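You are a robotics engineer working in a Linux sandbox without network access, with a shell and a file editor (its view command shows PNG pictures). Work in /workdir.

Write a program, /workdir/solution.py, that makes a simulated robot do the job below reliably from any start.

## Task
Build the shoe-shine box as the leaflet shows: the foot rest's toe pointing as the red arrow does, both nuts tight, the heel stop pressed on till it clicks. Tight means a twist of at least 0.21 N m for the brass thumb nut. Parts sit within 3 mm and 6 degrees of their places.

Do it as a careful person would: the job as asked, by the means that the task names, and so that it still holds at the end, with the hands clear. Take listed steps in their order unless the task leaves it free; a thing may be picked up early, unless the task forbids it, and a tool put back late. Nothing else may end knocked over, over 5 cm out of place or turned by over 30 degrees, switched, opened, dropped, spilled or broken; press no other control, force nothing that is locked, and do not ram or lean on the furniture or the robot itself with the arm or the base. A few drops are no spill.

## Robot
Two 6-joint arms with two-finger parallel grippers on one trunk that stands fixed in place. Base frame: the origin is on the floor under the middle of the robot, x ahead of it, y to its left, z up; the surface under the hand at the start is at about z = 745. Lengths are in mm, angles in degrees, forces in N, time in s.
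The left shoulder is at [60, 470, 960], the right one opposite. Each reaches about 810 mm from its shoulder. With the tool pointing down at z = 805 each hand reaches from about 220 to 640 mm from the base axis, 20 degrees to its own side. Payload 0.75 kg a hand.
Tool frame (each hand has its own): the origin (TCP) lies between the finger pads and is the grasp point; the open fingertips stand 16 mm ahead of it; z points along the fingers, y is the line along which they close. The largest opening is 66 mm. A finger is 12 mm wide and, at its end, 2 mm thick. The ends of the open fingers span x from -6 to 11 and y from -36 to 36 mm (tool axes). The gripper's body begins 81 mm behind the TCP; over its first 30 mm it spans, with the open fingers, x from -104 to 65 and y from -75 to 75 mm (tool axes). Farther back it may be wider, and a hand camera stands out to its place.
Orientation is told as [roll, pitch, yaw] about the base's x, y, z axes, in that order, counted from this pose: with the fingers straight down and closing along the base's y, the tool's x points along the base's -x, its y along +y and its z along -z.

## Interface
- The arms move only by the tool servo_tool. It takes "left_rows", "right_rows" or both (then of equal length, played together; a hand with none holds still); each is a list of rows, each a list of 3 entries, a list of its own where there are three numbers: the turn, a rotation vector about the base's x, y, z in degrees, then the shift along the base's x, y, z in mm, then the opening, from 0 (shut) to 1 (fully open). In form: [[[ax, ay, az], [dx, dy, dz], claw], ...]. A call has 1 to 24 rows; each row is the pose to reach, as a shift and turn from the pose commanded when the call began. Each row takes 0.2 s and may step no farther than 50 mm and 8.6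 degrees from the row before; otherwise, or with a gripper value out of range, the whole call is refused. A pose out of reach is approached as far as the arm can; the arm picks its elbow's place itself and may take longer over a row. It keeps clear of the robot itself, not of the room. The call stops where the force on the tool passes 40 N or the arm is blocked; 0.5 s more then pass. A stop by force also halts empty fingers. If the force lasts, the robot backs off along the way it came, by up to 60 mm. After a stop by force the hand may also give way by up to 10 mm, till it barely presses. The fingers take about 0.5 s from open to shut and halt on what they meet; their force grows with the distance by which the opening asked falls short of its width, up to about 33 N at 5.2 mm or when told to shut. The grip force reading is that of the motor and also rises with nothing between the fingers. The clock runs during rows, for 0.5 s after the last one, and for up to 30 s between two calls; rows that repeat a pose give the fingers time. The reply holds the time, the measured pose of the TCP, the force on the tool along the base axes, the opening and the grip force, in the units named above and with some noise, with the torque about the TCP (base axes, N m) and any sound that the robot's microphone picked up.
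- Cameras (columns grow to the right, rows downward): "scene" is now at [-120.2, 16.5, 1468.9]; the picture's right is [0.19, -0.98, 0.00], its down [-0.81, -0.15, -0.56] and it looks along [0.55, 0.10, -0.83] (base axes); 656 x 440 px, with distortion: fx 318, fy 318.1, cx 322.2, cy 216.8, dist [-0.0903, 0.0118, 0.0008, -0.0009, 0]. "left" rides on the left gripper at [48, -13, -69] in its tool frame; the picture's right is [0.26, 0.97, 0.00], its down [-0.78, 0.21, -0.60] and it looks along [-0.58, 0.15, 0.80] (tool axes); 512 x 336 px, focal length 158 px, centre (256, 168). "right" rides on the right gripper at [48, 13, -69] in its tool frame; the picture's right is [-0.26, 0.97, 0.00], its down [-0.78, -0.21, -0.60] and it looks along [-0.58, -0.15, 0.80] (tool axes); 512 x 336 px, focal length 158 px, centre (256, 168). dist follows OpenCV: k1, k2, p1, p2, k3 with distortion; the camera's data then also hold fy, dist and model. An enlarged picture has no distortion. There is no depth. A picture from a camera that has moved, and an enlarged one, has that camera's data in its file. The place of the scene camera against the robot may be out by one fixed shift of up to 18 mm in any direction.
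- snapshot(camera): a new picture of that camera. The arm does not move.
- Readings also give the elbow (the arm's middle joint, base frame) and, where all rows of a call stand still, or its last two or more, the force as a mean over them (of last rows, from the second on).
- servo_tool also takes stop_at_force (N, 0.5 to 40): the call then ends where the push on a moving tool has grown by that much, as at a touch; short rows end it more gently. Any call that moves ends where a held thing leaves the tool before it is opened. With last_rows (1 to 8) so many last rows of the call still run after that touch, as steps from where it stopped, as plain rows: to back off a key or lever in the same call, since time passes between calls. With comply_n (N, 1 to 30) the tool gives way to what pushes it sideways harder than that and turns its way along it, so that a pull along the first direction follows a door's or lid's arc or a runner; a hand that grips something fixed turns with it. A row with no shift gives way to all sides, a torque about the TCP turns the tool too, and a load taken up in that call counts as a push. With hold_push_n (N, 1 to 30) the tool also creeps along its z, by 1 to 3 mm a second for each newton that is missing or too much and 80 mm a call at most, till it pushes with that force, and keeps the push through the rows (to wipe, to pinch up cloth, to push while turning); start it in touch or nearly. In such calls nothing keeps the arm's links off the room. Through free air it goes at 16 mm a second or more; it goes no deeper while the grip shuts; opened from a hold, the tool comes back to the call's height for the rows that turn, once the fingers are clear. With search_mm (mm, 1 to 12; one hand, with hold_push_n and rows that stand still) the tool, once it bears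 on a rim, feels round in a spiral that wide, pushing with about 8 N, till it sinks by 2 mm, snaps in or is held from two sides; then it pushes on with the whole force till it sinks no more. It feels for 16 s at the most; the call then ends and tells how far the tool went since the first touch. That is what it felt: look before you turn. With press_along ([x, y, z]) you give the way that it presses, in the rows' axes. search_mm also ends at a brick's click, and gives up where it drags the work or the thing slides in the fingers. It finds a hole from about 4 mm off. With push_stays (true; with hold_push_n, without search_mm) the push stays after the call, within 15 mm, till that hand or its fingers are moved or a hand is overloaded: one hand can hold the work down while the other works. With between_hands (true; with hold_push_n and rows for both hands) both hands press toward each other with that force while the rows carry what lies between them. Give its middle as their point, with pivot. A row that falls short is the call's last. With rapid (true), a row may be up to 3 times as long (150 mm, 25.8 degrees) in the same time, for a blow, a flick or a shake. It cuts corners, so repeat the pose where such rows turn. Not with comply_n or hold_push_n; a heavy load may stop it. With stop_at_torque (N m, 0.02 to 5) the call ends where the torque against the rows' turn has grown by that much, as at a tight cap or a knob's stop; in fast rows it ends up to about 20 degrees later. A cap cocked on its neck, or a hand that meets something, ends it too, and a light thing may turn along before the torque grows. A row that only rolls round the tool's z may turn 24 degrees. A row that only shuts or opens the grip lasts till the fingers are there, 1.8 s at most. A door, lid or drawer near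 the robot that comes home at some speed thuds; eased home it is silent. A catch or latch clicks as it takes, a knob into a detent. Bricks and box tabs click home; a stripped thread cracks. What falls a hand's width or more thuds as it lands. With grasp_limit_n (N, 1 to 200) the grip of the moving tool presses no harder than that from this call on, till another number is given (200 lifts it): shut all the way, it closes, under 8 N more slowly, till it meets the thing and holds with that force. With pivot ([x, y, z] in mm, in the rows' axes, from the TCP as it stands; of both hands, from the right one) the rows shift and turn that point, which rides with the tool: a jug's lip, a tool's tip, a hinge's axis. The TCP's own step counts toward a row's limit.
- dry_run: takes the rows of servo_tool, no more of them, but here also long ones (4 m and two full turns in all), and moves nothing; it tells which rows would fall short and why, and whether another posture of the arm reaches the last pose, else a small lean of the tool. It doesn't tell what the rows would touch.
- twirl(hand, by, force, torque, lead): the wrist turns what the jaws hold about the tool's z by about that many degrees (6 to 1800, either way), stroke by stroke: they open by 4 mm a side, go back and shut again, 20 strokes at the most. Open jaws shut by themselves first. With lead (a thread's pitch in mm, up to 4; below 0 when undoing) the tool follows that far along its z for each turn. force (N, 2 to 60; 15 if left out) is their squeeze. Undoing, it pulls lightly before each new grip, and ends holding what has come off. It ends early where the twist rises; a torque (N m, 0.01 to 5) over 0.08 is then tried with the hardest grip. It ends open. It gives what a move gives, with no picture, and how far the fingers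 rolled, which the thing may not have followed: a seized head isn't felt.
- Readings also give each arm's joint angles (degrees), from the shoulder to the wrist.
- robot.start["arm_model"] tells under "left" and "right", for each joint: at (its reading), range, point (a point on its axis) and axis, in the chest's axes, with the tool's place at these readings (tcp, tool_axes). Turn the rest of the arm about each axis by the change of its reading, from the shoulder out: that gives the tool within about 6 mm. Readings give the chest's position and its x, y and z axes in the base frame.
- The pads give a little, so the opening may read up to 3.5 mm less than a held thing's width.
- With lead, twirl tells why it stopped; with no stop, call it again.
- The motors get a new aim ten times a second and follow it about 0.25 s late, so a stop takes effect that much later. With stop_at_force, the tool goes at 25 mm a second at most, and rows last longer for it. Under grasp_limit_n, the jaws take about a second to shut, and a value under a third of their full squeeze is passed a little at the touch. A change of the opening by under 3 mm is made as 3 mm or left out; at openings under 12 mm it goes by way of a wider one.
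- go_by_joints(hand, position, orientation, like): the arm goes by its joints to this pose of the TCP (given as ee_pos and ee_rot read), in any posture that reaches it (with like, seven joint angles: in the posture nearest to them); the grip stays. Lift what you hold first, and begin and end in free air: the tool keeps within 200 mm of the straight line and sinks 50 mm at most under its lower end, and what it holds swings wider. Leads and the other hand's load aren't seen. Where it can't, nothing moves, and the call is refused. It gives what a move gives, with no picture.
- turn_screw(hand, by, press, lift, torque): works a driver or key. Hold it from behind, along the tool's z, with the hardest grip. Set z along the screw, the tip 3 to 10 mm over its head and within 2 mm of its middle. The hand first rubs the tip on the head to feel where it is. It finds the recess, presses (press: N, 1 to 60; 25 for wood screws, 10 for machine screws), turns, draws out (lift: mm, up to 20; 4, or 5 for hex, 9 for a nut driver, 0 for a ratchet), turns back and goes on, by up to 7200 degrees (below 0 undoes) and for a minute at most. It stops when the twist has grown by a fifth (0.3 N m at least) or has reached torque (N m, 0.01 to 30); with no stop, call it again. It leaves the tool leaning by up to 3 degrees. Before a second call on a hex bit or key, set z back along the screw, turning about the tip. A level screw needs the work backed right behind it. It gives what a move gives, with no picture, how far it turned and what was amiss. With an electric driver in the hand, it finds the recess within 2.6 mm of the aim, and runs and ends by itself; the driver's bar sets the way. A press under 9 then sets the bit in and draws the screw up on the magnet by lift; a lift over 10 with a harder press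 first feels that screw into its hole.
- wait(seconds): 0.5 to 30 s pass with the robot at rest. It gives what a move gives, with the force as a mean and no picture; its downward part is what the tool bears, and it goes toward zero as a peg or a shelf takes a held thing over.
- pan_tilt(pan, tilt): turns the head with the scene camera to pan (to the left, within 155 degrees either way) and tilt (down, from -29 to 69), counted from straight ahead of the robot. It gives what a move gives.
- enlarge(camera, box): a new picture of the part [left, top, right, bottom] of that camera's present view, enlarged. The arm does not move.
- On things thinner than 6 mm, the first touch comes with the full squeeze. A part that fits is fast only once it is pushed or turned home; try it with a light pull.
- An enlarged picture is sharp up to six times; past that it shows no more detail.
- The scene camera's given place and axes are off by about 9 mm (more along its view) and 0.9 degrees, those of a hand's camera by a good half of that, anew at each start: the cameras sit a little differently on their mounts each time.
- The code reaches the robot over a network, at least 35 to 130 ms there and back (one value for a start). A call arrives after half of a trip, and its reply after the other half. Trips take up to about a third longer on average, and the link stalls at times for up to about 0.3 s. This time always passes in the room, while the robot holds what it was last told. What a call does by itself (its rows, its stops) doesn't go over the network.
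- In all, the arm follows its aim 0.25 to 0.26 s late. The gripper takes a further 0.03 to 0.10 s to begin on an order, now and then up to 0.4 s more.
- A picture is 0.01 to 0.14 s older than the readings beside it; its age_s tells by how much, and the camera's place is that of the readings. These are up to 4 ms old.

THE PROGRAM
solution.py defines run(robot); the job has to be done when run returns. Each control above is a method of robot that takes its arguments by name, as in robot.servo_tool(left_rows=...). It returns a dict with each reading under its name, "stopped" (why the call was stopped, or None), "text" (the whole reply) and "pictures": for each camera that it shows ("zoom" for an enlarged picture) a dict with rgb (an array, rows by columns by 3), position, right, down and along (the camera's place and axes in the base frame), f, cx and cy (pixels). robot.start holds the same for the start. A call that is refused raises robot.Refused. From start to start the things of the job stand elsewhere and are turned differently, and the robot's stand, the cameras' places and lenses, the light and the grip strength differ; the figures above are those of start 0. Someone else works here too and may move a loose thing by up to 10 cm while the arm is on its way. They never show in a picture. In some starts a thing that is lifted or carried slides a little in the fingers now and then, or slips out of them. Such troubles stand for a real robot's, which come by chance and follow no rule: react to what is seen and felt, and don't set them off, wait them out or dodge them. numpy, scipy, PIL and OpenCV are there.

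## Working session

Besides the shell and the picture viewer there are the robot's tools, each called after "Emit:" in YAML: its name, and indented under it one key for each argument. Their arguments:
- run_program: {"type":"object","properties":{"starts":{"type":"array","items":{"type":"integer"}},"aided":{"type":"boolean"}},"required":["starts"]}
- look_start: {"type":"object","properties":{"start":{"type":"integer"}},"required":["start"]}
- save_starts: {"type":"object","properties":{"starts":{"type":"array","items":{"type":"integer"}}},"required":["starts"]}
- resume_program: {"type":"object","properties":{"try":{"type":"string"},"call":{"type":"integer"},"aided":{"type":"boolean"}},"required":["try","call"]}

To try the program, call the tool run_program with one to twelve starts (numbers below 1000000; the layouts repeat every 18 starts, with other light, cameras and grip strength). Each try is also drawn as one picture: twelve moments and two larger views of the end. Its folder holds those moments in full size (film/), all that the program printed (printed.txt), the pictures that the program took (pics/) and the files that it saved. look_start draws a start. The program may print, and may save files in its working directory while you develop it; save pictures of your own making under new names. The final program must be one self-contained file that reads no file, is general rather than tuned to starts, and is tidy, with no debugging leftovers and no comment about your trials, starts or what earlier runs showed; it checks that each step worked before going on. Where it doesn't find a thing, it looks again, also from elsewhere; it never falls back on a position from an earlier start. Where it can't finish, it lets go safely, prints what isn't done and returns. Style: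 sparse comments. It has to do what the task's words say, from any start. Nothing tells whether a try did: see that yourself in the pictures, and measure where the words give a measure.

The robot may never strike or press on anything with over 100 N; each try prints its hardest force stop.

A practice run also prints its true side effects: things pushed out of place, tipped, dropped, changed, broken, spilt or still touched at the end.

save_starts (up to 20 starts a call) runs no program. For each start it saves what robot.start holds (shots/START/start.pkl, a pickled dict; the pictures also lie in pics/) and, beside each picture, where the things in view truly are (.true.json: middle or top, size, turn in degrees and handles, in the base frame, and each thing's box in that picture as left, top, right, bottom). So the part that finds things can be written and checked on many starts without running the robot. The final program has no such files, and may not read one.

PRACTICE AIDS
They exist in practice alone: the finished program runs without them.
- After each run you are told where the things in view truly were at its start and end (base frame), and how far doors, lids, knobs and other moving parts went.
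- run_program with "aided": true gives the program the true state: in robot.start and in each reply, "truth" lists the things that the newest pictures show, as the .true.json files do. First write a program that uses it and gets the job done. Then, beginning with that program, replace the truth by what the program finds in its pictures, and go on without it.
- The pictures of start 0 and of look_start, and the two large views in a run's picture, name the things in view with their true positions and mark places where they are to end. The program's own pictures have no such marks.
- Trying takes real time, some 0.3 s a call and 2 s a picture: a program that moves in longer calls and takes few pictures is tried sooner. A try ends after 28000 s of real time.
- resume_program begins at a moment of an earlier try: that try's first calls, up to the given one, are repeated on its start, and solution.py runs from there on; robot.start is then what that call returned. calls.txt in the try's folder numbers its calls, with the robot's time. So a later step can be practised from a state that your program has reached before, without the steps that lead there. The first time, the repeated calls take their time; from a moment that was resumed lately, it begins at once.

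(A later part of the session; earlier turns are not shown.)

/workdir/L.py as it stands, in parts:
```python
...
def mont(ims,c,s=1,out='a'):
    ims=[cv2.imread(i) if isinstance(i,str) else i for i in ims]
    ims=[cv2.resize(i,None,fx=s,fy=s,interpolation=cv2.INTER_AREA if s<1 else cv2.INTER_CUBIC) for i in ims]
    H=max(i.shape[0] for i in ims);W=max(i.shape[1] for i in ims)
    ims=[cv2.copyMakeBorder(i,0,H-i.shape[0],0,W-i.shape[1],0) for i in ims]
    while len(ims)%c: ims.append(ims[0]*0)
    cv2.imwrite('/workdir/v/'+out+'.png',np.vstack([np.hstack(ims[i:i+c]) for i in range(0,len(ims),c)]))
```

Emit:
run_program:
  starts: [1030,1009,1010,1019]

```text
start 1030: the program ran to its end; ended at 1703 s after 910 calls; force stops 0; side effects: none; picture: runs/030_start1030/film.png
truly, at the start (base frame, mm): shine box floor middle [490.0, 98.0, 817.0], turned -163.0 degrees; grooved corner post middle [798.0, 437.0, 800.0], turned 142.0 degrees; grooved corner post middle [616.0, 491.0, 806.0], turned -146.0 degrees; grooved corner post middle [325.0, 323.0, 800.0], turned 98.0 degrees; grooved corner post middle [631.0, 265.0, 800.0], turned 132.0 degrees; notched side wall middle [492.0, 400.0, 778.0], turned -90.0 degrees; tall end wall middle [586.0, 400.0, 792.0], turned -90.0 degrees; notched side wall middle [539.0, 400.0, 778.0], turned -90.0 degrees; tall end wall middle [633.0, 400.0, 792.0], turned -90.0 degrees; eared divider middle [445.0, 400.0, 778.0], turned -90.0 degrees; cross rail middle [619.0, -297.0, 752.0], turned -89.0 degrees; turned pillar middle [740.0, -457.0, 767.0], turned -129.0 degrees; cross rail middle [610.0, -387.0, 752.0], turned -92.0 degrees; turned pillar middle [499.0, -220.0, 767.0], turned -5.0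 degrees; long bridge bar middle [561.0, -112.0, 757.0], turned -179.0 degrees; sole-shaped foot rest middle [668.0, -217.0, 756.0], turned 1.0 degrees
truly, at the end (base frame, mm): shine box floor middle [296.0, -114.0, 817.0], turned -90.0 degrees; grooved corner post middle [364.0, -225.0, 807.0], turned -90.0 degrees; grooved corner post middle [232.0, -226.0, 807.0], turned -180.0 degrees; grooved corner post middle [229.0, -3.0, 807.0], turned 90.0 degrees; grooved corner post middle [362.0, -1.0, 807.0], turned 1.0 degrees; notched side wall middle [223.0, -115.0, 793.0], turned -89.0 degrees; tall end wall middle [295.0, 5.0, 807.0], turned 0.0 degrees; notched side wall middle [370.0, -113.0, 793.0], turned -89.0 degrees; tall end wall middle [298.0, -233.0, 807.0], turned 1.0 degrees; eared divider middle [296.0, -114.0, 793.0], turned 0.0 degrees; cross rail middle [295.0, -1.0, 858.0], turned -90.0 degrees; turned pillar middle [296.0, -158.0, 901.0], turned -94.0 degrees; cross rail middle [298.0, -225.0, 858.0], turned -90.0 degrees; turned pillar middle [296.0, -68.0, 901.0], turned 25.0 degrees; long bridge bar middle [296.0, -113.0, 877.0], turned 90.0 degrees; sole-shaped foot rest middle [295.0, -116.0, 924.0], turned -90.0 degrees
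The box is built.
placed 18 of 18

start 1009: the program ran to its end; ended at 1725 s after 806 calls; force stops 7, the hardest at 48 N; side effects: sb divider is still touched; sb rack is still touched; picture: runs/030_start1009/film.png
truly, at the start (base frame, mm): shine box floor middle [529.0, 89.0, 817.0], turned -85.0 degrees; grooved corner post middle [699.0, 567.0, 800.0], turned 2.0 degrees; grooved corner post middle [540.0, 567.0, 800.0], turned -179.0 degrees; grooved corner post middle [322.0, 382.0, 800.0], turned 62.0 degrees; grooved corner post middle [612.0, 253.0, 774.0], turned -43.0 degrees; notched side wall middle [492.0, 400.0, 778.0], turned -90.0 degrees; tall end wall middle [586.0, 400.0, 792.0], turned -90.0 degrees; notched side wall middle [539.0, 400.0, 778.0], turned -90.0 degrees; tall end wall middle [633.0, 400.0, 792.0], turned -90.0 degrees; eared divider middle [445.0, 400.0, 778.0], turned -90.0 degrees; cross rail middle [488.0, -294.0, 752.0], turned -87.0 degrees; turned pillar middle [326.0, -37.0, 767.0], turned -42.0 degrees; cross rail middle [638.0, -385.0, 752.0], turned -163.0 degrees; turned pillar middle [440.0, -445.0, 767.0], turned 153.0 degrees; long bridge bar middle [495.0, -114.0, 757.0], turned -1.0 degrees; sole-shaped foot rest middle [592.0, -198.0, 756.0], turned 1.0 degrees
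truly, at the end (base frame, mm): shine box floor middle [297.0, 104.0, 817.0], turned -90.0 degrees; grooved corner post middle [428.0, -6.0, 771.0], turned -89.0 degrees; grooved corner post middle [230.0, 216.0, 807.0], turned 90.0 degrees; grooved corner post middle [423.0, 221.0, 771.0], turned -179.0 degrees; grooved corner post middle [232.0, -8.0, 807.0], turned -178.0 degrees; notched side wall middle [223.0, 103.0, 793.0], turned -90.0 degrees; tall end wall middle [301.0, 224.0, 807.0], turned 0.0 degrees; notched side wall middle [412.0, 106.0, 767.0], turned -88.0 degrees; tall end wall middle [303.0, -15.0, 807.0], turned 1.0 degrees; eared divider middle [446.0, 379.0, 785.0], turned -88.0 degrees; cross rail middle [488.0, -294.0, 752.0], turned -87.0 degrees; turned pillar middle [297.0, -325.0, 767.0], turned -41.0 degrees; cross rail middle [638.0, -385.0, 752.0], turned -163.0 degrees; turned pillar middle [440.0, -445.0, 767.0], turned 153.0 degrees; long bridge bar middle [495.0, -114.0, 757.0], turned -1.0 degrees; sole-shaped foot rest middle [592.0, -198.0, 756.0], turned 1.0 degrees
Setback: the post is not where it was
Setback: the divider doesn't go in
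Setback: the box is not where it was
Setback: the divider doesn't go in
Setback: stopped in row 8 (left hand): the force on the tool passed its limit at 47 N (the readings are from after the stop); the commanded pose is now the measured one
Setback: stopped in row 8 (left hand): the force on the tool passed its limit at 48 N (the readings are from after the stop); the commanded pose is now the measured one
Setback: stopped in row 8 (left hand): the force on the tool passed its limit at 46 N (the readings are from after the stop); the commanded pose is now the measured one
Setback: stopped in row 8 (left hand): the force on the tool passed its limit at 40 N (the readings are from after the stop); the commanded pose is now the measured one
Setback: stopped in row 7 (left hand): the force on the tool passed its limit at 44 N (the readings are from after the stop); the commanded pose is now the measured one
Setback: stopped in row 7 (left hand): the force on the tool passed its limit at 45 N (the readings are from after the stop); the commanded pose is now the measured one
Not done: divider (1), rail (2), bridge (1), nut (2), pillar (2), foot rest (1), heel stop (1)
placed 8 of 18

start 1010: the program ran to its end; ended at 1506 s after 853 calls; force stops 5, the hardest at 48 N; side effects: sb bridge is still touched; picture: runs/030_start1010/film.png
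truly, at the start (base frame, mm): shine box floor middle [569.0, 17.0, 817.0], turned -93.0 degrees; grooved corner post middle [814.0, 335.0, 800.0], turned -29.0 degrees; grooved corner post middle [718.0, 329.0, 800.0], turned -56.0 degrees; grooved corner post middle [629.0, 197.0, 800.0], turned -177.0 degrees; grooved corner post middle [619.0, 558.0, 800.0], turned 140.0 degrees; notched side wall middle [450.0, 352.0, 778.0], turned -90.0 degrees; tall end wall middle [544.0, 352.0, 792.0], turned -90.0 degrees; notched side wall middle [497.0, 352.0, 778.0], turned -90.0 degrees; tall end wall middle [591.0, 352.0, 792.0], turned -90.0 degrees; eared divider middle [403.0, 353.0, 778.0], turned -90.0 degrees; cross rail middle [657.0, -341.0, 752.0], turned -85.0 degrees; turned pillar middle [324.0, -264.0, 767.0], turned -57.0 degrees; cross rail middle [661.0, -456.0, 752.0], turned -110.0 degrees; turned pillar middle [493.0, -398.0, 767.0], turned -53.0 degrees; long bridge bar middle [482.0, -184.0, 757.0], turned 0.0 degrees; sole-shaped foot rest middle [584.0, -274.0, 756.0], turned 179.0 degrees
truly, at the end (base frame, mm): shine box floor middle [296.0, -117.0, 817.0], turned -97.0 degrees; grooved corner post middle [347.0, -236.0, 807.0], turned -97.0 degrees; grooved corner post middle [217.0, -220.0, 807.0], turned 173.0 degrees; grooved corner post middle [375.0, -14.0, 807.0], turned -7.0 degrees; grooved corner post middle [243.0, 2.0, 807.0], turned 83.0 degrees; notched side wall middle [222.0, -107.0, 793.0], turned -97.0 degrees; notched side wall middle [368.0, -126.0, 793.0], turned -97.0 degrees; tall end wall middle [282.0, -235.0, 807.0], turned 173.0 degrees; eared divider middle [294.0, -117.0, 793.0], turned -7.0 degrees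; cross rail middle [309.0, -5.0, 858.0], turned -97.0 degrees; turned pillar middle [323.0, -401.0, 767.0], turned -105.0 degrees; cross rail middle [282.0, -228.0, 858.0], turned -97.0 degrees; turned pillar middle [493.0, -398.0, 767.0], turned -53.0 degrees; long bridge bar middle [290.0, -488.0, 801.0], turned -24.0 degrees; sole-shaped foot rest middle [584.0, -274.0, 756.0], turned 179.0 degrees; brass thumb nut middle [407.0, -502.0, 753.0], turned -16.0 degrees
Setback: the box is not where it was
Setback: the rail doesn't go in
Setback: the bridge is not where it was
Setback: the box is not where it was
Setback: the bridge is not where it was
Setback: the bridge is not where it was
Setback: stopped in row 13 (right hand): the force on the tool passed its limit at 48 N (the readings are from after the stop); the commanded pose is now the measured one
Setback: stopped in row 12 (right hand): the force on the tool passed its limit at 48 N (the readings are from after the stop); the commanded pose is now the measured one
Setback: stopped in row 12 (right hand): the force on the tool passed its limit at 44 N (the readings are from after the stop); the commanded pose is now the measured one
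Setback: stopped in row 12 (right hand): the force on the tool passed its limit at 45 N (the readings are from after the stop); the commanded pose is now the measured one
Setback: stopped in row 13 (right hand): the force on the tool passed its limit at 42 N (the readings are from after the stop); the commanded pose is now the measured one
Not done: bridge (1), nut (2), pillar (2), foot rest (1), heel stop (1)
placed 11 of 18

start 1019: the program ran to its end; ended at 2016 s after 1065 calls; force stops 0; side effects: none; picture: runs/030_start1019/film.png
truly, at the start (base frame, mm): shine box floor middle [536.0, -41.0, 817.0], turned -89.0 degrees; grooved corner post middle [752.0, 265.0, 800.0], turned -7.0 degrees; grooved corner post middle [394.0, 90.0, 800.0], turned -3.0 degrees; grooved corner post middle [467.0, 164.0, 800.0], turned 141.0 degrees; grooved corner post middle [678.0, 157.0, 800.0], turned 47.0 degrees; notched side wall middle [484.0, 316.0, 778.0], turned -91.0 degrees; tall end wall middle [578.0, 314.0, 792.0], turned -91.0 degrees; notched side wall middle [531.0, 315.0, 778.0], turned -91.0 degrees; tall end wall middle [625.0, 313.0, 792.0], turned -91.0 degrees; eared divider middle [437.0, 317.0, 778.0], turned -91.0 degrees; cross rail middle [444.0, -495.0, 752.0], turned -166.0 degrees; turned pillar middle [409.0, -314.0, 767.0], turned 122.0 degrees; cross rail middle [764.0, -466.0, 752.0], turned 166.0 degrees; turned pillar middle [284.0, -174.0, 767.0], turned -75.0 degrees; long bridge bar middle [555.0, -224.0, 757.0], turned -1.0 degrees; sole-shaped foot rest middle [584.0, -331.0, 756.0], turned -1.0 degrees
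truly, at the end (base frame, mm): shine box floor middle [295.0, -113.0, 817.0], turned -94.0 degrees; grooved corner post middle [353.0, -229.0, 807.0], turned -94.0 degrees; grooved corner post middle [370.0, -6.0, 807.0], turned -4.0 degrees; grooved corner post middle [238.0, 4.0, 807.0], turned 86.0 degrees; grooved corner post middle [222.0, -220.0, 807.0], turned 176.0 degrees; notched side wall middle [222.0, -107.0, 793.0], turned -94.0 degrees; tall end wall middle [305.0, 7.0, 807.0], turned -4.0 degrees; notched side wall middle [369.0, -117.0, 793.0], turned -94.0 degrees; tall end wall middle [288.0, -231.0, 807.0], turned 176.0 degrees; eared divider middle [297.0, -112.0, 793.0], turned -4.0 degrees; cross rail middle [288.0, -224.0, 858.0], turned -94.0 degrees; turned pillar middle [299.0, -67.0, 901.0], turned 145.0 degrees; cross rail middle [304.0, -1.0, 858.0], turned 86.0 degrees; turned pillar middle [293.0, -157.0, 901.0], turned -49.0 degrees; long bridge bar middle [296.0, -112.0, 877.0], turned 86.0 degrees; sole-shaped foot rest middle [295.0, -115.0, 924.0], turned -93.0 degrees
Setback: no rail can be taken
The box is built.
placed 18 of 18
```

```bash
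cd /workdir; for s in 1030 1009 1010 1019; do echo == $s; grep -E "PRINT|SOUND|NOT ACC|END|make_room|rake" runs/030_start$s/log.txt | cut -c1-170; done
```

```text
== 1030
 903   SOUND heard: snap
 910  PRINT The box is built.
 910  END t1702 c487
== 1009
  94  PRINT Setback: the post is not where it was
 557  PRINT Setback: the divider doesn't go in
 616  PRINT Setback: the box is not where it was
 724  PRINT Setback: the divider doesn't go in
 738  PRINT Setback: stopped in row 8 (left hand): the force on the tool passed its limit at 47 N (the readings are from after the stop); the commanded pose is now the me
 750  PRINT Setback: stopped in row 8 (left hand): the force on the tool passed its limit at 48 N (the readings are from after the stop); the commanded pose is now the me
 762  PRINT Setback: stopped in row 8 (left hand): the force on the tool passed its limit at 46 N (the readings are from after the stop); the commanded pose is now the me
 774  PRINT Setback: stopped in row 8 (left hand): the force on the tool passed its limit at 40 N (the readings are from after the stop); the commanded pose is now the me
 788  PRINT Setback: stopped in row 7 (left hand): the force on the tool passed its limit at 44 N (the readings are from after the stop); the commanded pose is now the me
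 802  PRINT Setback: stopped in row 7 (left hand): the force on the tool passed its limit at 45 N (the readings are from after the stop); the commanded pose is now the me
 806  PRINT Not done: divider (1), rail (2), bridge (1), nut (2), pillar (2), foot rest (1), heel stop (1)
 806  END t1725 c672
== 1010
 497  PRINT Setback: the box is not where it was
 554      NOT ACCEPTED
 625  PRINT Setback: the rail doesn't go in
 731  PRINT Setback: the bridge is not where it was
 764  PRINT Setback: the box is not where it was
 786  PRINT Setback: the bridge is not where it was
 807  PRINT Setback: the bridge is not where it was
 815  PRINT Setback: stopped in row 13 (right hand): the force on the tool passed its limit at 48 N (the readings are from after the stop); the commanded pose is now the 
 824  PRINT Setback: stopped in row 12 (right hand): the force on the tool passed its limit at 48 N (the readings are from after the stop); the commanded pose is now the 
 833  PRINT Setback: stopped in row 12 (right hand): the force on the tool passed its limit at 44 N (the readings are from after the stop); the commanded pose is now the 
 842  PRINT Setback: stopped in row 12 (right hand): the force on the tool passed its limit at 45 N (the readings are from after the stop); the commanded pose is now the 
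 851  PRINT Setback: stopped in row 13 (right hand): the force on the tool passed its limit at 42 N (the readings are from after the stop); the commanded pose is now the 
 853  PRINT Not done: bridge (1), nut (2), pillar (2), foot rest (1), heel stop (1)
 853  END t1506 c407
== 1019
 556  PRINT Setback: no rail can be taken
 565  make_room . t981 c257
 568  make_room . t990 c260
 584  make_room . t1019 c264
 603  make_room . t1049 c269
 603  rake rail(773.2 -456.2 745.0 y167.1 t0.0) . t1049 c270
1058   SOUND heard: snap
1065  PRINT The box is built.
1065  END t2016 c588
```

View /workdir/runs/030_start1030/film.png

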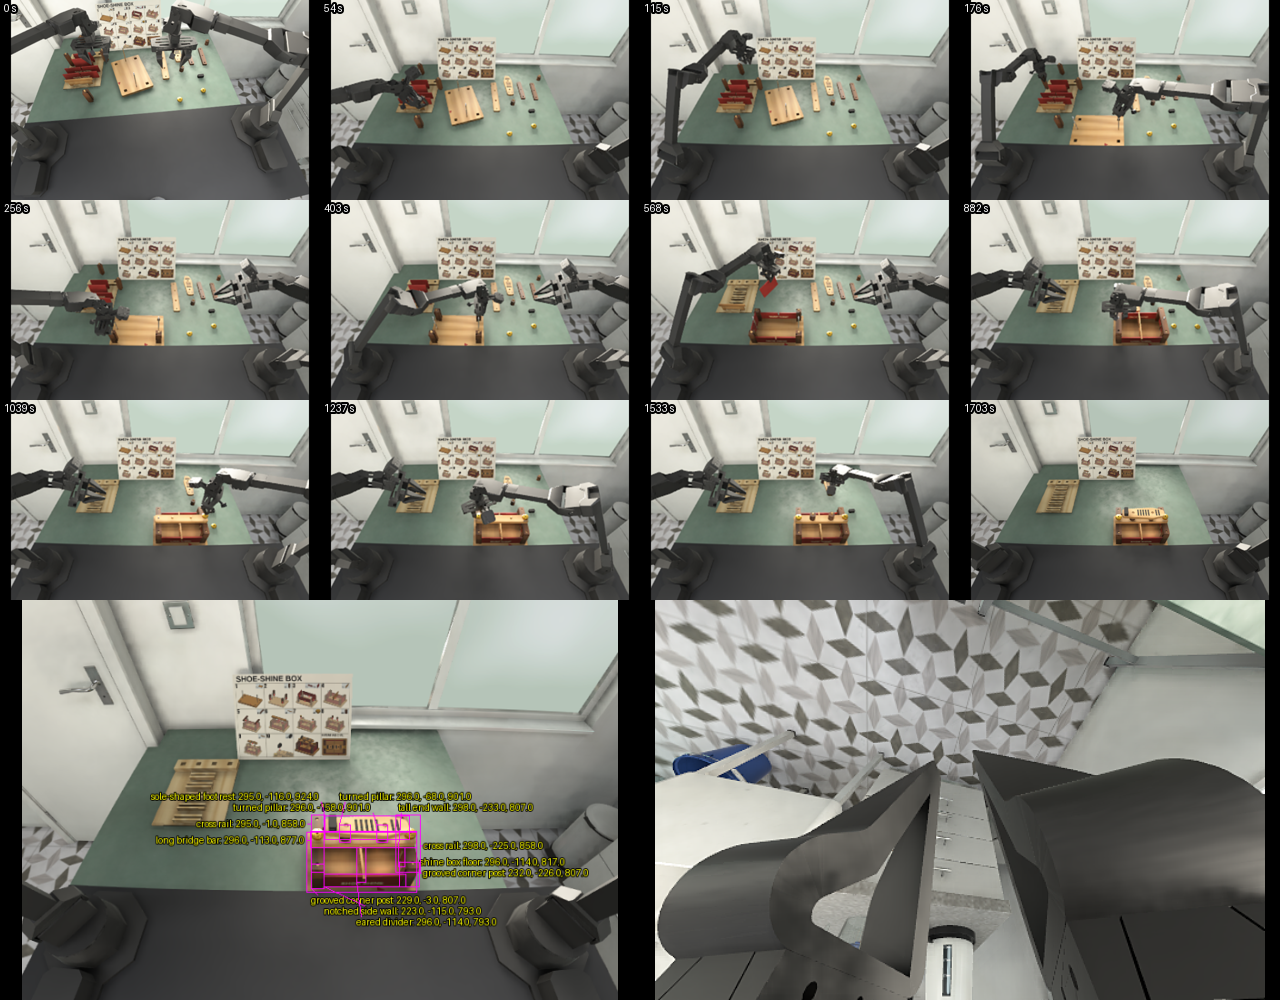

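```bash
cd /workdir; awk '$1>=440 && $1<=625' runs/030_start1009/log.txt | grep -vE "fit#.*\| T\[[^]]*\]$" | cut -c1-230 | head -150
```

```text
 441   fit#278 end :0.44/259 | end [0.4 0.0 2.4 -0.2 -0.1 -0.0]
 441   fit#279 end :0.45/254 | end [2.1 -0.3 4.9 -0.1 -1.3 -0.2]
 441   fit#280 end :0.45/254 | end [2.4 -0.4 5.5 -0.1 -1.7 -0.3]
 441  insert L end wall (119.5 0.0 21.0 y-90.0 t0.0) t952 c374
 445   fit#281 end :0.60/233 | end [-1.1 0.1 2.6 -0.1 0.9 0.1]
 448   fit#284 floo:0.60/110 side:0.25/498 side:0.36/136 end :0.53/443 post:0.34/126 post:0.46/459 post:0.62/229 | T[-0.5 -0.6 0.7 0.0 0.1 0.1] end [0.1 0.3 -0.7 0.1 -0.4 -0.0] floo[0.2 0.5 0.0 -0.0 -0.0 -0.0]
 448     off [0.6 10.5 8.0 -0.3 0.5 0.0]
 449     mv miss [-2.02 -0.98 -0.44] [ 0.13 -0.06 -0.11] F [ 2.7 -8.1  0.2] w 4.9
 449   thread_in L (119.5 0.0 21.0 y-90.0 t0.0) . t969 c377
 454    fit#287 floo:0.47/96 side:0.27/470 side:0.33/74 end :0.51/443 post:0.39/125 post:0.45/246 post:0.56/165 | T[-0.2 -0.6 1.6 -0.0 0.2 0.1] end [-0.4 0.2 0.3 0.2 0.0 -0.1] floo[-0.1 0.1 0.0 -0.0 -0.0 -0.0]
 454      off [0.8 -0.8 -3.3 0.5 0.1 0.1]
 454   seat L (119.5 0.0 21.0 y-90.0 t0.0) t976 c379
 455      mv miss [-0.31 -1.29  2.15] [-0.1  -0.09  0.06] F [-0.1 -0.5  7.4] w 4.9
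 458    fit#290 floo:0.33/199 side:0.71/242 side:0.59/133 end :0.34/391 post:0.47/342 post:0.23/42 | T[0.2 -0.5 1.4 -1.0 -0.1 -0.2] end [1.3 -0.5 0.5 -0.4 0.0 0.1] floo[0.0 -0.1 0.0 0.0 0.0 0.0]
 458      off [1.5 2.3 -0.2 0.7 -0.1 0.3]
 458   let_go L floor(301.4 108.8 745.1 y-90.5 t0.1) t984 c381
 461   verify L end wall(298.9 -12.9 766.1 y179.7 t0.8) end wall (119.5 0.0 21.0 y-90.0 t0.0) t990 c381
 464    fit#293 floo:0.58/275 side:0.66/278 side:0.55/227 end :0.49/390 post:0.08/123 post:0.46/409 post:0.48/156 | T[-0.3 -0.8 1.9 0.0 0.2 0.0] end [-0.1 -2.4 -0.4 -0.7 0.0 0.0] floo[0.1 -0.0 0.0 0.0 -0.0 -0.0]
 464      PLACED end wall [1.3 -0.1 -0.6 -0.0 -0.1 0.3] 0.49
 464    fit#294 end :0.49/387 | end [0.0 -0.0 -0.0 0.0 0.0 -0.0]
 464    fit#295 end :0.47/392 | end [0.1 -0.0 -0.5 -0.0 0.1 0.1]
 464  CK
 464  approach L divider(450.5 398.6 749.0 y90.0 t0.4) g(-4.0 -0.0 54.0 y0.0 t0.0) t990 c384
 465   inspect L divider(450.5 398.6 749.0 y90.0 t0.4) t998 c385
 466    fit#296 rack:0.71/300 divi:0.69/208 | T[-0.0 -0.2 0.0 -0.2 0.1 0.0] rack[0.6 0.2 0.0 -0.0 0.0 0.0] divi[-0.3 -0.2 0.0 -1.0 -0.0 0.0]
 466    -> True
 466   -> True
 466  pick L divider(452.0 399.8 749.8 y89.6 t0.8) g(-4.0 -0.0 54.0 y0.0 t0.0) t998 c385
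 468     mv miss [-1.19 -0.93  0.27] [-0.11 -0.13 -0.13] F [ 0.7 -0.5  1.7] w 17.8
 472   fit#297 divi:0.62/169 | divi[0.1 0.1 0.6 0.0 -0.2 -0.0]
 472  insert L divider (0.0 0.0 21.0 y-90.0 t0.0) t1006 c385
 475   fit#298 divi:0.50/130 | divi[0.2 -0.2 0.2 -0.2 -0.3 0.1]
 475   fit#299 divi:0.49/127 | divi[-2.2 -2.8 1.5 -3.2 3.0 -0.5]
 475   fit#300 divi:0.52/131 | divi[-1.9 -3.0 1.5 -3.4 2.4 -0.4]
 478   fit#303 floo:0.51/593 divi:0.53/571 side:0.47/572 side:0.48/315 end :0.67/455 end :0.46/533 post:0.36/314 post:0.54/727 post:0.53/587 post:0.56/330 | T[-0.6 0.5 1.6 -0.2 0.0 0.1] divi[2.7 2.9 -1.5 3.2 -2.4 0.4] floo[-0.0 -0
 478     off [0.9 -1.1 6.7 -0.7 0.0 -0.3]
 478   thread_in L (0.0 0.0 21.0 y-90.0 t0.0) . t1013 c389
 483    fit#306 floo:0.49/603 divi:0.53/566 side:0.51/551 side:0.44/266 end :0.66/447 end :0.48/533 post:0.30/242 post:0.51/673 post:0.55/582 post:0.58/328 | T[-0.9 0.4 1.1 -0.2 -0.1 0.1] divi[0.2 0.2 0.1 0.1 -0.1 0.0] floo[-0.0 -
 483      off [2.7 -1.3 -3.8 0.1 -0.1 0.3]
 484     mv miss [0.9  0.08 2.1 ] [-0.17  0.08  0.12] F [ 0.5 -0.9  3.5] w 4.9
 487   fit#309 floo:0.38/594 divi:0.41/438 side:0.33/561 side:0.42/229 end :0.60/365 end :0.48/531 post:0.09/150 post:0.41/581 post:0.44/577 post:0.52/377 | T[-0.3 1.1 1.6 -0.3 -0.1 0.2] divi[3.7 -0.2 0.3 -0.2 -7.4 -0.0] floo[-0.2
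 487     off [2.8 -0.9 7.9 -0.1 -7.4 0.0]
 487   thread_in L (0.0 0.0 21.0 y-90.0 t0.0) . t1031 c397
 491    fit#312 floo:0.33/552 divi:0.22/393 side:0.31/553 side:0.31/249 end :0.56/298 end :0.44/530 post:0.05/110 post:0.31/554 post:0.39/538 post:0.38/363 | T[2.7 -1.4 1.6 -0.1 -0.2 0.0] divi[-0.9 1.1 1.6 1.0 -1.7 -1.6] floo[3.9 
 492    fit#313 divi:0.38/122 | divi[1.1 -0.0 -0.6 -0.1 -1.5 0.0]
 492    fit#314 divi:0.39/122 | divi[3.2 -0.3 -1.2 -0.2 -5.0 0.6]
 492    fit#315 divi:0.38/125 | divi[-8.2 -4.3 -1.6 -4.4 3.2 -0.9]
 492    fit#316 floo:0.32/543 divi:0.22/407 side:0.36/489 side:0.27/252 end :0.55/297 end :0.43/532 post:0.05/102 post:0.32/548 post:0.39/544 post:0.46/337 | T[4.8 -1.9 1.2 -0.1 -0.2 0.1] divi[2.3 0.4 4.0 -0.5 -3.5 0.5] floo[0.2 -
 492      off [-2.6 1.2 4.8 1.3 -5.0 -0.5]
 496    fit#319 floo:0.33/469 divi:0.20/375 side:0.33/467 side:0.36/218 end :0.46/241 end :0.46/534 post:0.04/70 post:0.37/446 post:0.40/517 post:0.51/335 | T[5.3 -1.6 0.9 -0.3 -0.3 -0.0] divi[-1.0 0.1 0.7 0.1 0.8 -1.4] floo[-0.4 
 497    fit#320 divi:0.36/118 | divi[1.7 0.0 -1.7 -0.2 -2.7 -0.2]
 497    fit#321 divi:0.40/117 | divi[4.0 -0.5 -4.3 -0.3 -8.0 0.8]
 497    fit#322 divi:0.40/116 | divi[1.4 -0.7 -5.5 -0.3 -9.1 1.0]
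 497    fit#323 floo:0.34/470 divi:0.20/367 side:0.36/483 side:0.35/218 end :0.46/241 end :0.46/533 post:0.04/67 post:0.37/450 post:0.42/521 post:0.53/339 | T[3.9 -0.8 0.1 0.1 0.1 -0.8] divi[-1.6 0.1 1.5 -0.4 -2.4 0.4] floo[-0.2 -
 497      off [-9.3 1.1 8.0 0.9 -1.2 0.1]
 501    fit#326 floo:0.32/438 divi:0.12/521 side:0.34/507 side:0.41/208 end :0.46/200 end :0.45/524 post:0.04/55 post:0.37/428 post:0.43/507 post:0.50/327 | T[6.0 -1.4 0.5 -0.2 -0.5 0.2] divi[-1.5 0.2 3.0 0.0 2.3 -0.6] floo[-0.1 0
 502    fit#327 divi:0.32/112 | divi[1.2 0.2 -0.6 -0.2 -2.1 -0.3]
 502    fit#328 divi:0.38/111 | divi[4.0 -0.5 -7.7 -0.2 -9.6 0.5]
 502    fit#329 divi:0.39/110 | divi[2.5 -0.9 -9.5 -0.2 -12.1 1.0]
 502    fit#330 floo:0.32/435 divi:0.12/515 side:0.34/502 side:0.41/206 end :0.45/200 end :0.45/524 post:0.03/51 post:0.37/424 post:0.44/514 post:0.51/332 | T[4.8 -1.0 1.0 -0.3 -0.2 -0.1] divi[0.9 0.2 1.7 -0.1 0.6 -0.1] floo[-0.2 
 502      off [-5.8 1.7 12.5 0.4 4.1 -0.9]
 506    fit#333 floo:0.20/461 divi:0.14/515 side:0.30/496 side:0.22/201 end :0.52/234 end :0.45/524 post:0.03/38 post:0.36/393 post:0.30/527 post:0.46/332 | T[1.7 -1.8 0.6 0.2 0.7 -0.7] divi[2.1 -0.4 2.3 -1.3 0.7 -0.6] floo[1.0 -0
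 507    fit#334 divi:0.31/107 | divi[0.9 0.2 -0.8 -0.3 -1.6 -0.5]
 507    fit#335 divi:0.32/107 | divi[2.6 -0.1 -3.2 -0.4 -5.9 0.1]
 507    fit#336 divi:0.30/107 | divi[-32.0 -4.1 -10.2 -4.1 4.1 -2.1]
 507    fit#337 floo:0.29/447 divi:0.19/348 side:0.29/507 side:0.28/218 end :0.47/231 end :0.46/529 post:0.05/33 post:0.40/379 post:0.33/526 post:0.46/330 | T[2.1 0.6 1.0 0.0 0.8 -2.0] divi[3.5 0.1 2.2 -0.7 -2.9 0.2] floo[-0.0 -1.
 507      off [-0.1 0.4 15.4 0.1 -2.2 0.7]
 511    fit#340 floo:0.31/449 divi:0.12/509 side:0.37/538 side:0.14/212 end :0.49/214 end :0.45/497 post:0.03/50 post:0.42/382 post:0.14/495 post:0.53/341 | T[5.2 -2.3 0.3 -0.2 -0.3 -0.1] divi[-2.0 0.1 -0.3 -0.1 0.5 -0.5] floo[0.7
 512    fit#341 divi:0.30/104 | divi[0.6 0.0 -0.3 -0.2 -1.2 -0.1]
 512    fit#342 divi:0.30/104 | divi[1.3 -0.1 -0.9 -0.3 -3.9 0.3]
 512    fit#343 divi:0.22/116 | divi[-34.9 -4.0 -9.2 -3.9 1.3 -1.4]
 512    fit#344 floo:0.31/447 divi:0.16/342 side:0.37/549 side:0.14/208 end :0.48/210 end :0.45/498 post:0.02/54 post:0.42/379 post:0.15/500 post:0.54/342 | T[4.1 -2.4 0.5 -0.0 -0.2 -0.1] divi[0.6 0.2 -0.7 -0.1 -2.4 -0.1] floo[0.2
 512      off [-1.8 3.7 14.0 0.4 0.5 -2.5]
 516    fit#347 floo:0.27/422 divi:0.11/511 side:0.36/466 side:0.17/242 end :0.50/178 end :0.49/507 post:0.03/45 post:0.42/388 post:0.15/510 post:0.53/338 | T[1.6 -1.8 1.6 -0.4 0.8 -1.2] divi[2.2 0.4 -1.1 1.6 1.4 -1.1] floo[0.0 -0
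 517    fit#348 divi:0.30/107 | divi[1.5 0.1 -1.0 -0.4 -2.6 -0.4]
 517    fit#349 divi:0.32/109 | divi[3.3 -0.3 -3.2 -0.7 -7.6 0.4]
 517    fit#350 divi:0.36/115 | divi[-4.3 -1.2 -11.5 -0.2 -11.6 1.0]
 517    fit#351 floo:0.30/418 divi:0.15/346 side:0.38/447 side:0.17/239 end :0.50/181 end :0.49/507 post:0.04/48 post:0.40/393 post:0.15/517 post:0.53/335 | T[3.6 -1.6 0.6 -0.0 -0.2 -0.2] divi[1.1 0.1 -0.3 0.0 -0.9 -0.0] floo[-0.4
 517      off [0.4 2.8 12.3 3.1 1.9 -1.6]
 521    fit#354 floo:0.30/440 divi:0.13/513 side:0.39/476 side:0.31/225 end :0.54/214 end :0.46/505 post:0.04/48 post:0.50/399 post:0.20/500 post:0.56/371 | T[2.5 -2.9 0.8 -0.0 -0.5 0.0] divi[-0.8 -0.2 1.4 -0.8 -3.1 -0.0] floo[1.2
 522    fit#355 divi:0.30/107 | divi[1.3 -0.0 -1.1 -0.7 -2.6 -0.3]
 522    fit#356 divi:0.33/106 | divi[2.2 -0.4 -3.2 -0.9 -6.6 0.4]
 522    fit#357 divi:0.30/150 | divi[-10.0 -1.2 -12.3 0.2 -8.1 0.5]
 522    fit#358 floo:0.29/443 divi:0.13/504 side:0.40/473 side:0.30/224 end :0.54/212 end :0.46/507 post:0.04/47 post:0.50/404 post:0.21/494 post:0.53/373 | T[1.7 -2.2 0.9 0.0 -0.5 0.1] divi[0.4 0.1 0.9 -0.3 -0.4 0.0] floo[-0.7 0.
 522      off [1.8 2.8 14.9 -0.3 -2.3 -1.5]
 526    fit#361 floo:0.32/426 divi:0.12/481 side:0.41/475 side:0.24/223 end :0.43/159 end :0.48/499 post:0.06/53 post:0.53/378 post:0.16/509 post:0.57/360 | T[2.0 -2.0 1.2 -0.0 -0.6 0.2] divi[1.4 0.1 1.8 -0.1 -2.4 -0.3] floo[-0.1 
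 527    fit#362 divi:0.28/101 | divi[0.5 0.1 -0.3 -0.1 -1.1 0.0]
 527    fit#363 divi:0.31/101 | divi[2.1 -0.3 -5.8 -0.7 -7.8 0.3]
 527    fit#364 divi:0.26/169 | divi[-7.7 -1.1 -16.2 0.2 -11.9 0.6]
 527    fit#365 floo:0.32/433 divi:0.11/480 side:0.42/463 side:0.23/233 end :0.43/159 end :0.48/499 post:0.06/54 post:0.53/375 post:0.17/510 post:0.57/361 | T[1.8 -1.6 1.3 -0.1 -0.6 0.2] divi[0.3 0.0 0.0 -0.2 -0.4 -0.0] floo[-0.4 
 527      off [0.9 3.1 16.3 0.7 -1.4 -1.5]
 531    fit#368 floo:0.26/420 divi:0.10/469 side:0.42/407 side:0.24/249 end :0.34/73 end :0.45/498 post:0.04/57 post:0.48/317 post:0.15/493 post:0.50/352 | T[1.1 -0.9 2.8 -0.5 -0.2 -0.3] divi[3.7 0.0 -0.4 0.1 0.2 -1.2] floo[0.2 -0
 532    fit#369 divi:0.37/104 | divi[1.4 0.2 -0.7 -0.1 -3.0 -0.2]
 532    fit#370 divi:0.39/105 | divi[1.1 -0.3 -5.1 -0.3 -8.0 0.3]
 532    fit#371 divi:0.22/198 | divi[-10.6 -1.2 -14.3 0.9 -15.6 1.3]
 532    fit#372 floo:0.26/417 divi:0.10/480 side:0.42/403 side:0.23/254 end :0.34/73 end :0.45/497 post:0.04/57 post:0.47/317 post:0.15/496 post:0.49/355 | T[1.3 -1.0 2.7 -0.5 -0.2 -0.3] divi[1.3 0.1 -0.1 0.1 0.4 -0.3] floo[0.0 -0
 532      off [2.4 3.0 14.1 1.3 1.7 -1.9]
 536    fit#375 floo:0.25/423 divi:0.14/478 side:0.49/408 side:0.18/243 end :0.41/92 end :0.44/495 post:0.06/65 post:0.54/353 post:0.11/498 post:0.47/356 | T[1.8 -1.5 2.5 -0.4 -0.3 -0.1] divi[0.2 -0.3 0.5 -0.7 -0.8 -0.7] floo[0.4 
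 537    fit#376 divi:0.39/103 | divi[1.2 0.1 -0.8 -0.4 -2.5 -0.1]
 537    fit#377 divi:0.41/104 | divi[1.1 -0.3 -4.0 -0.5 -6.7 0.4]
 537    fit#378 divi:0.39/110 | divi[-7.6 -1.4 -9.2 -2.7 7.7 -0.8]
 537    fit#379 floo:0.24/422 divi:0.15/477 side:0.50/403 side:0.18/247 end :0.42/89 end :0.45/492 post:0.06/67 post:0.53/350 post:0.11/493 post:0.47/357 | T[1.5 -1.2 2.6 -0.3 -0.3 -0.1] divi[0.5 0.1 -0.4 -0.1 0.2 -0.3] floo[-0.2 
 537      off [2.0 3.5 14.2 0.0 0.8 -2.4]
 541    fit#382 floo:0.27/412 divi:0.14/484 side:0.54/392 side:0.17/252 end :0.40/86 end :0.45/496 post:0.06/63 post:0.54/338 post:0.11/495 post:0.53/359 | T[1.4 -1.4 3.1 -0.5 -0.4 0.1] divi[1.6 -0.0 -0.3 0.1 -0.7 -0.4] floo[0.0 0
 542    fit#383 divi:0.41/107 | divi[1.0 0.0 -0.5 -0.3 -2.1 -0.1]
 542    fit#384 divi:0.43/109 | divi[0.3 -0.5 -5.1 -0.4 -7.9 0.5]
 542    fit#385 divi:0.24/201 | divi[-13.3 -1.5 -13.9 1.2 -14.4 1.5]
 542    fit#386 floo:0.28/419 divi:0.14/486 side:0.54/393 side:0.17/252 end :0.41/88 end :0.46/495 post:0.07/63 post:0.54/338 post:0.11/502 post:0.54/359 | T[1.3 -1.2 3.1 -0.5 -0.4 0.1] divi[-0.1 0.0 -0.1 0.1 0.1 -0.1] floo[-0.2 0
 542      off [1.6 3.3 13.0 1.0 0.9 -2.3]
 546    fit#389 floo:0.32/409 divi:0.15/478 side:0.48/403 side:0.09/236 end :0.43/98 end :0.46/503 post:0.07/66 post:0.57/346 post:0.10/500 post:0.56/374 | T[1.4 -0.5 3.5 -0.6 -0.4 0.3] divi[0.9 -0.3 2.2 -0.6 0.3 -1.4] floo[-1.2 0
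 547    fit#390 divi:0.38/108 | divi[0.6 0.1 -1.1 -0.5 -0.8 -0.5]
 547    fit#391 divi:0.39/109 | divi[0.0 -0.4 -5.4 -0.6 -6.6 0.0]
 547    fit#392 divi:0.21/205 | divi[-12.6 -1.6 -16.2 1.4 -14.4 1.3]
 547    fit#393 floo:0.31/414 divi:0.14/475 side:0.50/410 side:0.10/230 end :0.42/100 end :0.46/500 post:0.07/65 post:0.56/348 post:0.10/499 post:0.56/365 | T[1.0 -0.0 3.6 -0.6 -0.4 0.3] divi[-0.3 0.1 0.7 -0.4 0.9 -0.2] floo[-0.5 
 547      off [-0.2 4.2 15.3 -0.4 2.6 -2.7]
 551    fit#396 floo:0.31/433 divi:0.14/448 side:0.43/483 side:0.05/220 end :0.45/120 end :0.46/501 post:0.07/59 post:0.49/371 post:0.13/502 post:0.56/369 | T[0.1 -0.3 0.7 0.1 -0.5 -0.0] divi[-1.7 0.2 0.0 0.8 -0.5 -0.7] floo[-0.5 
 552    fit#397 divi:0.12/105 | divi[-0.7 -0.3 0.7 -0.0 0.6 1.3]
 552    fit#398 divi:0.38/112 | divi[-18.6 -4.8 6.4 -4.4 18.1 3.7]
 552    fit#399 divi:0.32/146 | divi[-19.4 -5.1 9.8 -8.4 34.7 3.2]
 552    fit#400 floo:0.31/428 divi:0.15/448 side:0.43/482 side:0.05/219 end :0.44/120 end :0.46/499 post:0.07/61 post:0.49/369 post:0.13/505 post:0.56/370 | T[0.0 -0.3 0.7 0.1 -0.7 0.0] divi[-0.5 0.1 0.2 -0.0 0.2 -0.2] floo[-0.0 0
 552      off [-5.5 4.4 13.5 2.3 1.3 -2.3]
 556    fit#403 floo:0.33/397 divi:0.06/438 side:0.43/400 side:0.17/251 end :0.38/82 end :0.53/520 post:0.05/52 post:0.55/322 post:0.15/525 post:0.56/362 | T[0.1 1.5 2.7 0.2 0.3 0.1] divi[5.0 0.8 2.2 -0.4 -0.4 0.2] floo[0.8 -1.6 0
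 557    fit#404 divi:0.11/97 | divi[-0.2 -0.3 -0.7 -0.8 0.4 -0.2]
 557    fit#405 divi:0.14/107 | divi[-3.3 -0.8 -4.8 -1.2 2.3 -0.3]
 557    fit#406 divi:0.12/108 | divi[-6.6 -0.9 -8.1 0.5 -3.7 -0.4]
 557    fit#407 floo:0.33/400 divi:0.06/429 side:0.44/386 side:0.18/254 end :0.38/85 end :0.53/522 post:0.06/48 post:0.55/328 post:0.15/524 post:0.54/360 | T[0.7 0.9 2.6 0.1 0.4 -0.0] divi[0.6 0.3 1.7 0.3 -0.1 -0.1] floo[0.6 -0.7 
 557      off [0.7 -0.6 8.3 1.1 -0.8 0.4]
 557  PRINT Setback: the divider doesn't go in
 557  recover t1199 c488
 559   resurvey t1209 c488
 559    park L t1209 c488
 561    park R t1217 c488
 569    fit#408 floo:0.52/207 side:0.64/294 side:0.17/259 end :0.69/151 end :0.35/186 post:0.11/184 post:0.64/187 post:0.27/162 post:0.65/154 | floo[-2.9 1.0 -0.1 0.2 -0.0 -0.2]
 569    fit#409 rack:0.66/265 | rack[-0.5 -0.5 0.3 0.0 0.0 -0.3]
 569    fit#410 brid:0.66/308 | brid[0.1 -0.1 -0.2 -0.0 -0.0 0.0]
 569    fit#411 foot:0.89/243 | foot[-0.1 0.0 0.1 -0.0 -0.0 -0.0]
 569    fit#412 rail:0.95/199 | rail[-0.0 0.0 0.1 -0.0 -0.0 0.0]
 569    fit#413 rail:0.94/211 | rail[0.0 -0.0 0.0 -0.0 0.0 -0.0]
 569    fit#414 pill:0.80/92 | pill[-0.1 0.1 -0.0 -0.0 0.0 -0.3]
 569    fit#415 pill:0.74/104 | pill[-3.2 1.3 -0.0 -0.0 0.0 0.4]
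 569    fit#416 nut:0.82/92 | nut[0.1 0.1 0.0 -0.0 -0.0 1.0]
 569    fit#417 nut:0.75/93 | nut[-0.2 0.0 -0.0 -0.0 -0.0 -2.1]
 569    fit#418 heel:0.87/70 | heel[-0.0 0.0 0.0 -0.0 -0.0 0.1]
 569    search t1224 c490
 569  CK
 569  go_on_with L t1224 c490
 569   insert L divider (0.0 0.0 21.0 y-90.0 t0.0) t1224 c490
 575    fit#419 divi:0.19/92 | divi[-1.4 -0.3 0.1 -0.6 2.2 2.1]
 575    fit#420 divi:0.18/105 | divi[0.3 0.5 -6.4 0.2 -0.9 0.2]
 575    fit#421 divi:0.23/91 | divi[-4.2 -0.9 10.2 -2.9 18.5 2.6]
```

View /workdir/runs/030_start1009/film.png

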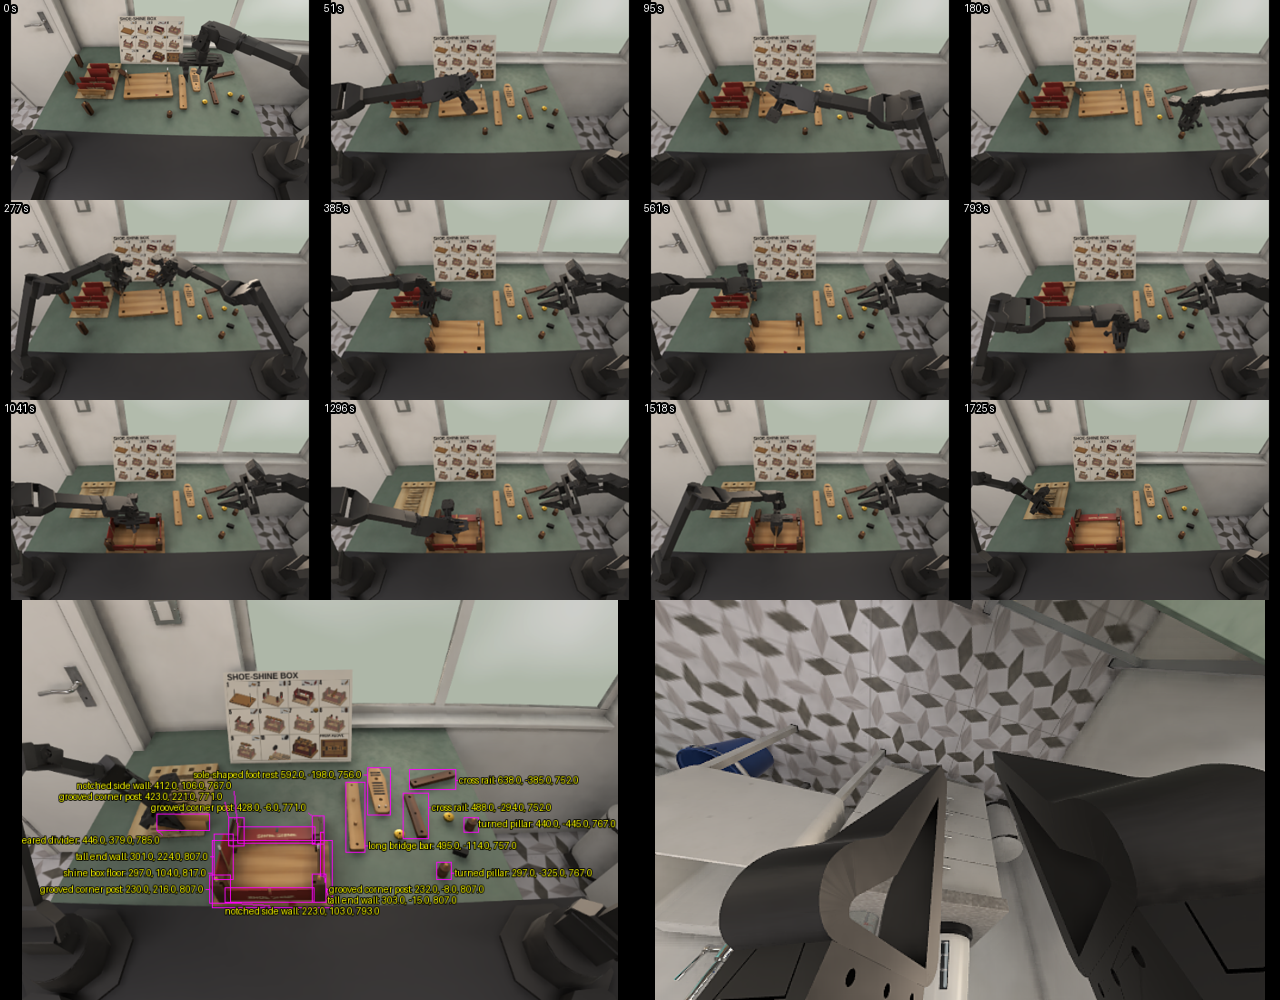

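```bash
cd /workdir; cat L.py | head -30; python3 -c "
import L
L.mont(['runs/030_start1009/ov/%03d_%d.jpg'%(n,k) for n in (306,309,312,319) for k in range(3)],3,0.85)"
```

```text
import pickle,glob,cv2,numpy as np,os
def load(run):
    d='/workdir/runs/'+run
    L=pickle.load(open(d+'/log.pkl','rb'));fs=[f for f in sorted(glob.glob(d+'/pics/*.png'),key=lambda f:int(os.path.basename(f).split('_')[0])) if '/000_' not in f]
    assert len(fs)==len(L),(len(fs),len(L))
    for l,f in zip(L,fs): l['f']=f
    return L
def mont(ims,c,s=1,out='a'):
    ims=[cv2.imread(i) if isinstance(i,str) else i for i in ims]
    ims=[cv2.resize(i,None,fx=s,fy=s,interpolation=cv2.INTER_AREA if s<1 else cv2.INTER_CUBIC) for i in ims]
    H=max(i.shape[0] for i in ims);W=max(i.shape[1] for i in ims)
    ims=[cv2.copyMakeBorder(i,0,H-i.shape[0],0,W-i.shape[1],0) for i in ims]
    while len(ims)%c: ims.append(ims[0]*0)
    cv2.imwrite('/workdir/v/'+out+'.png',np.vstack([np.hstack(ims[i:i+c]) for i in range(0,len(ims),c)]))
```

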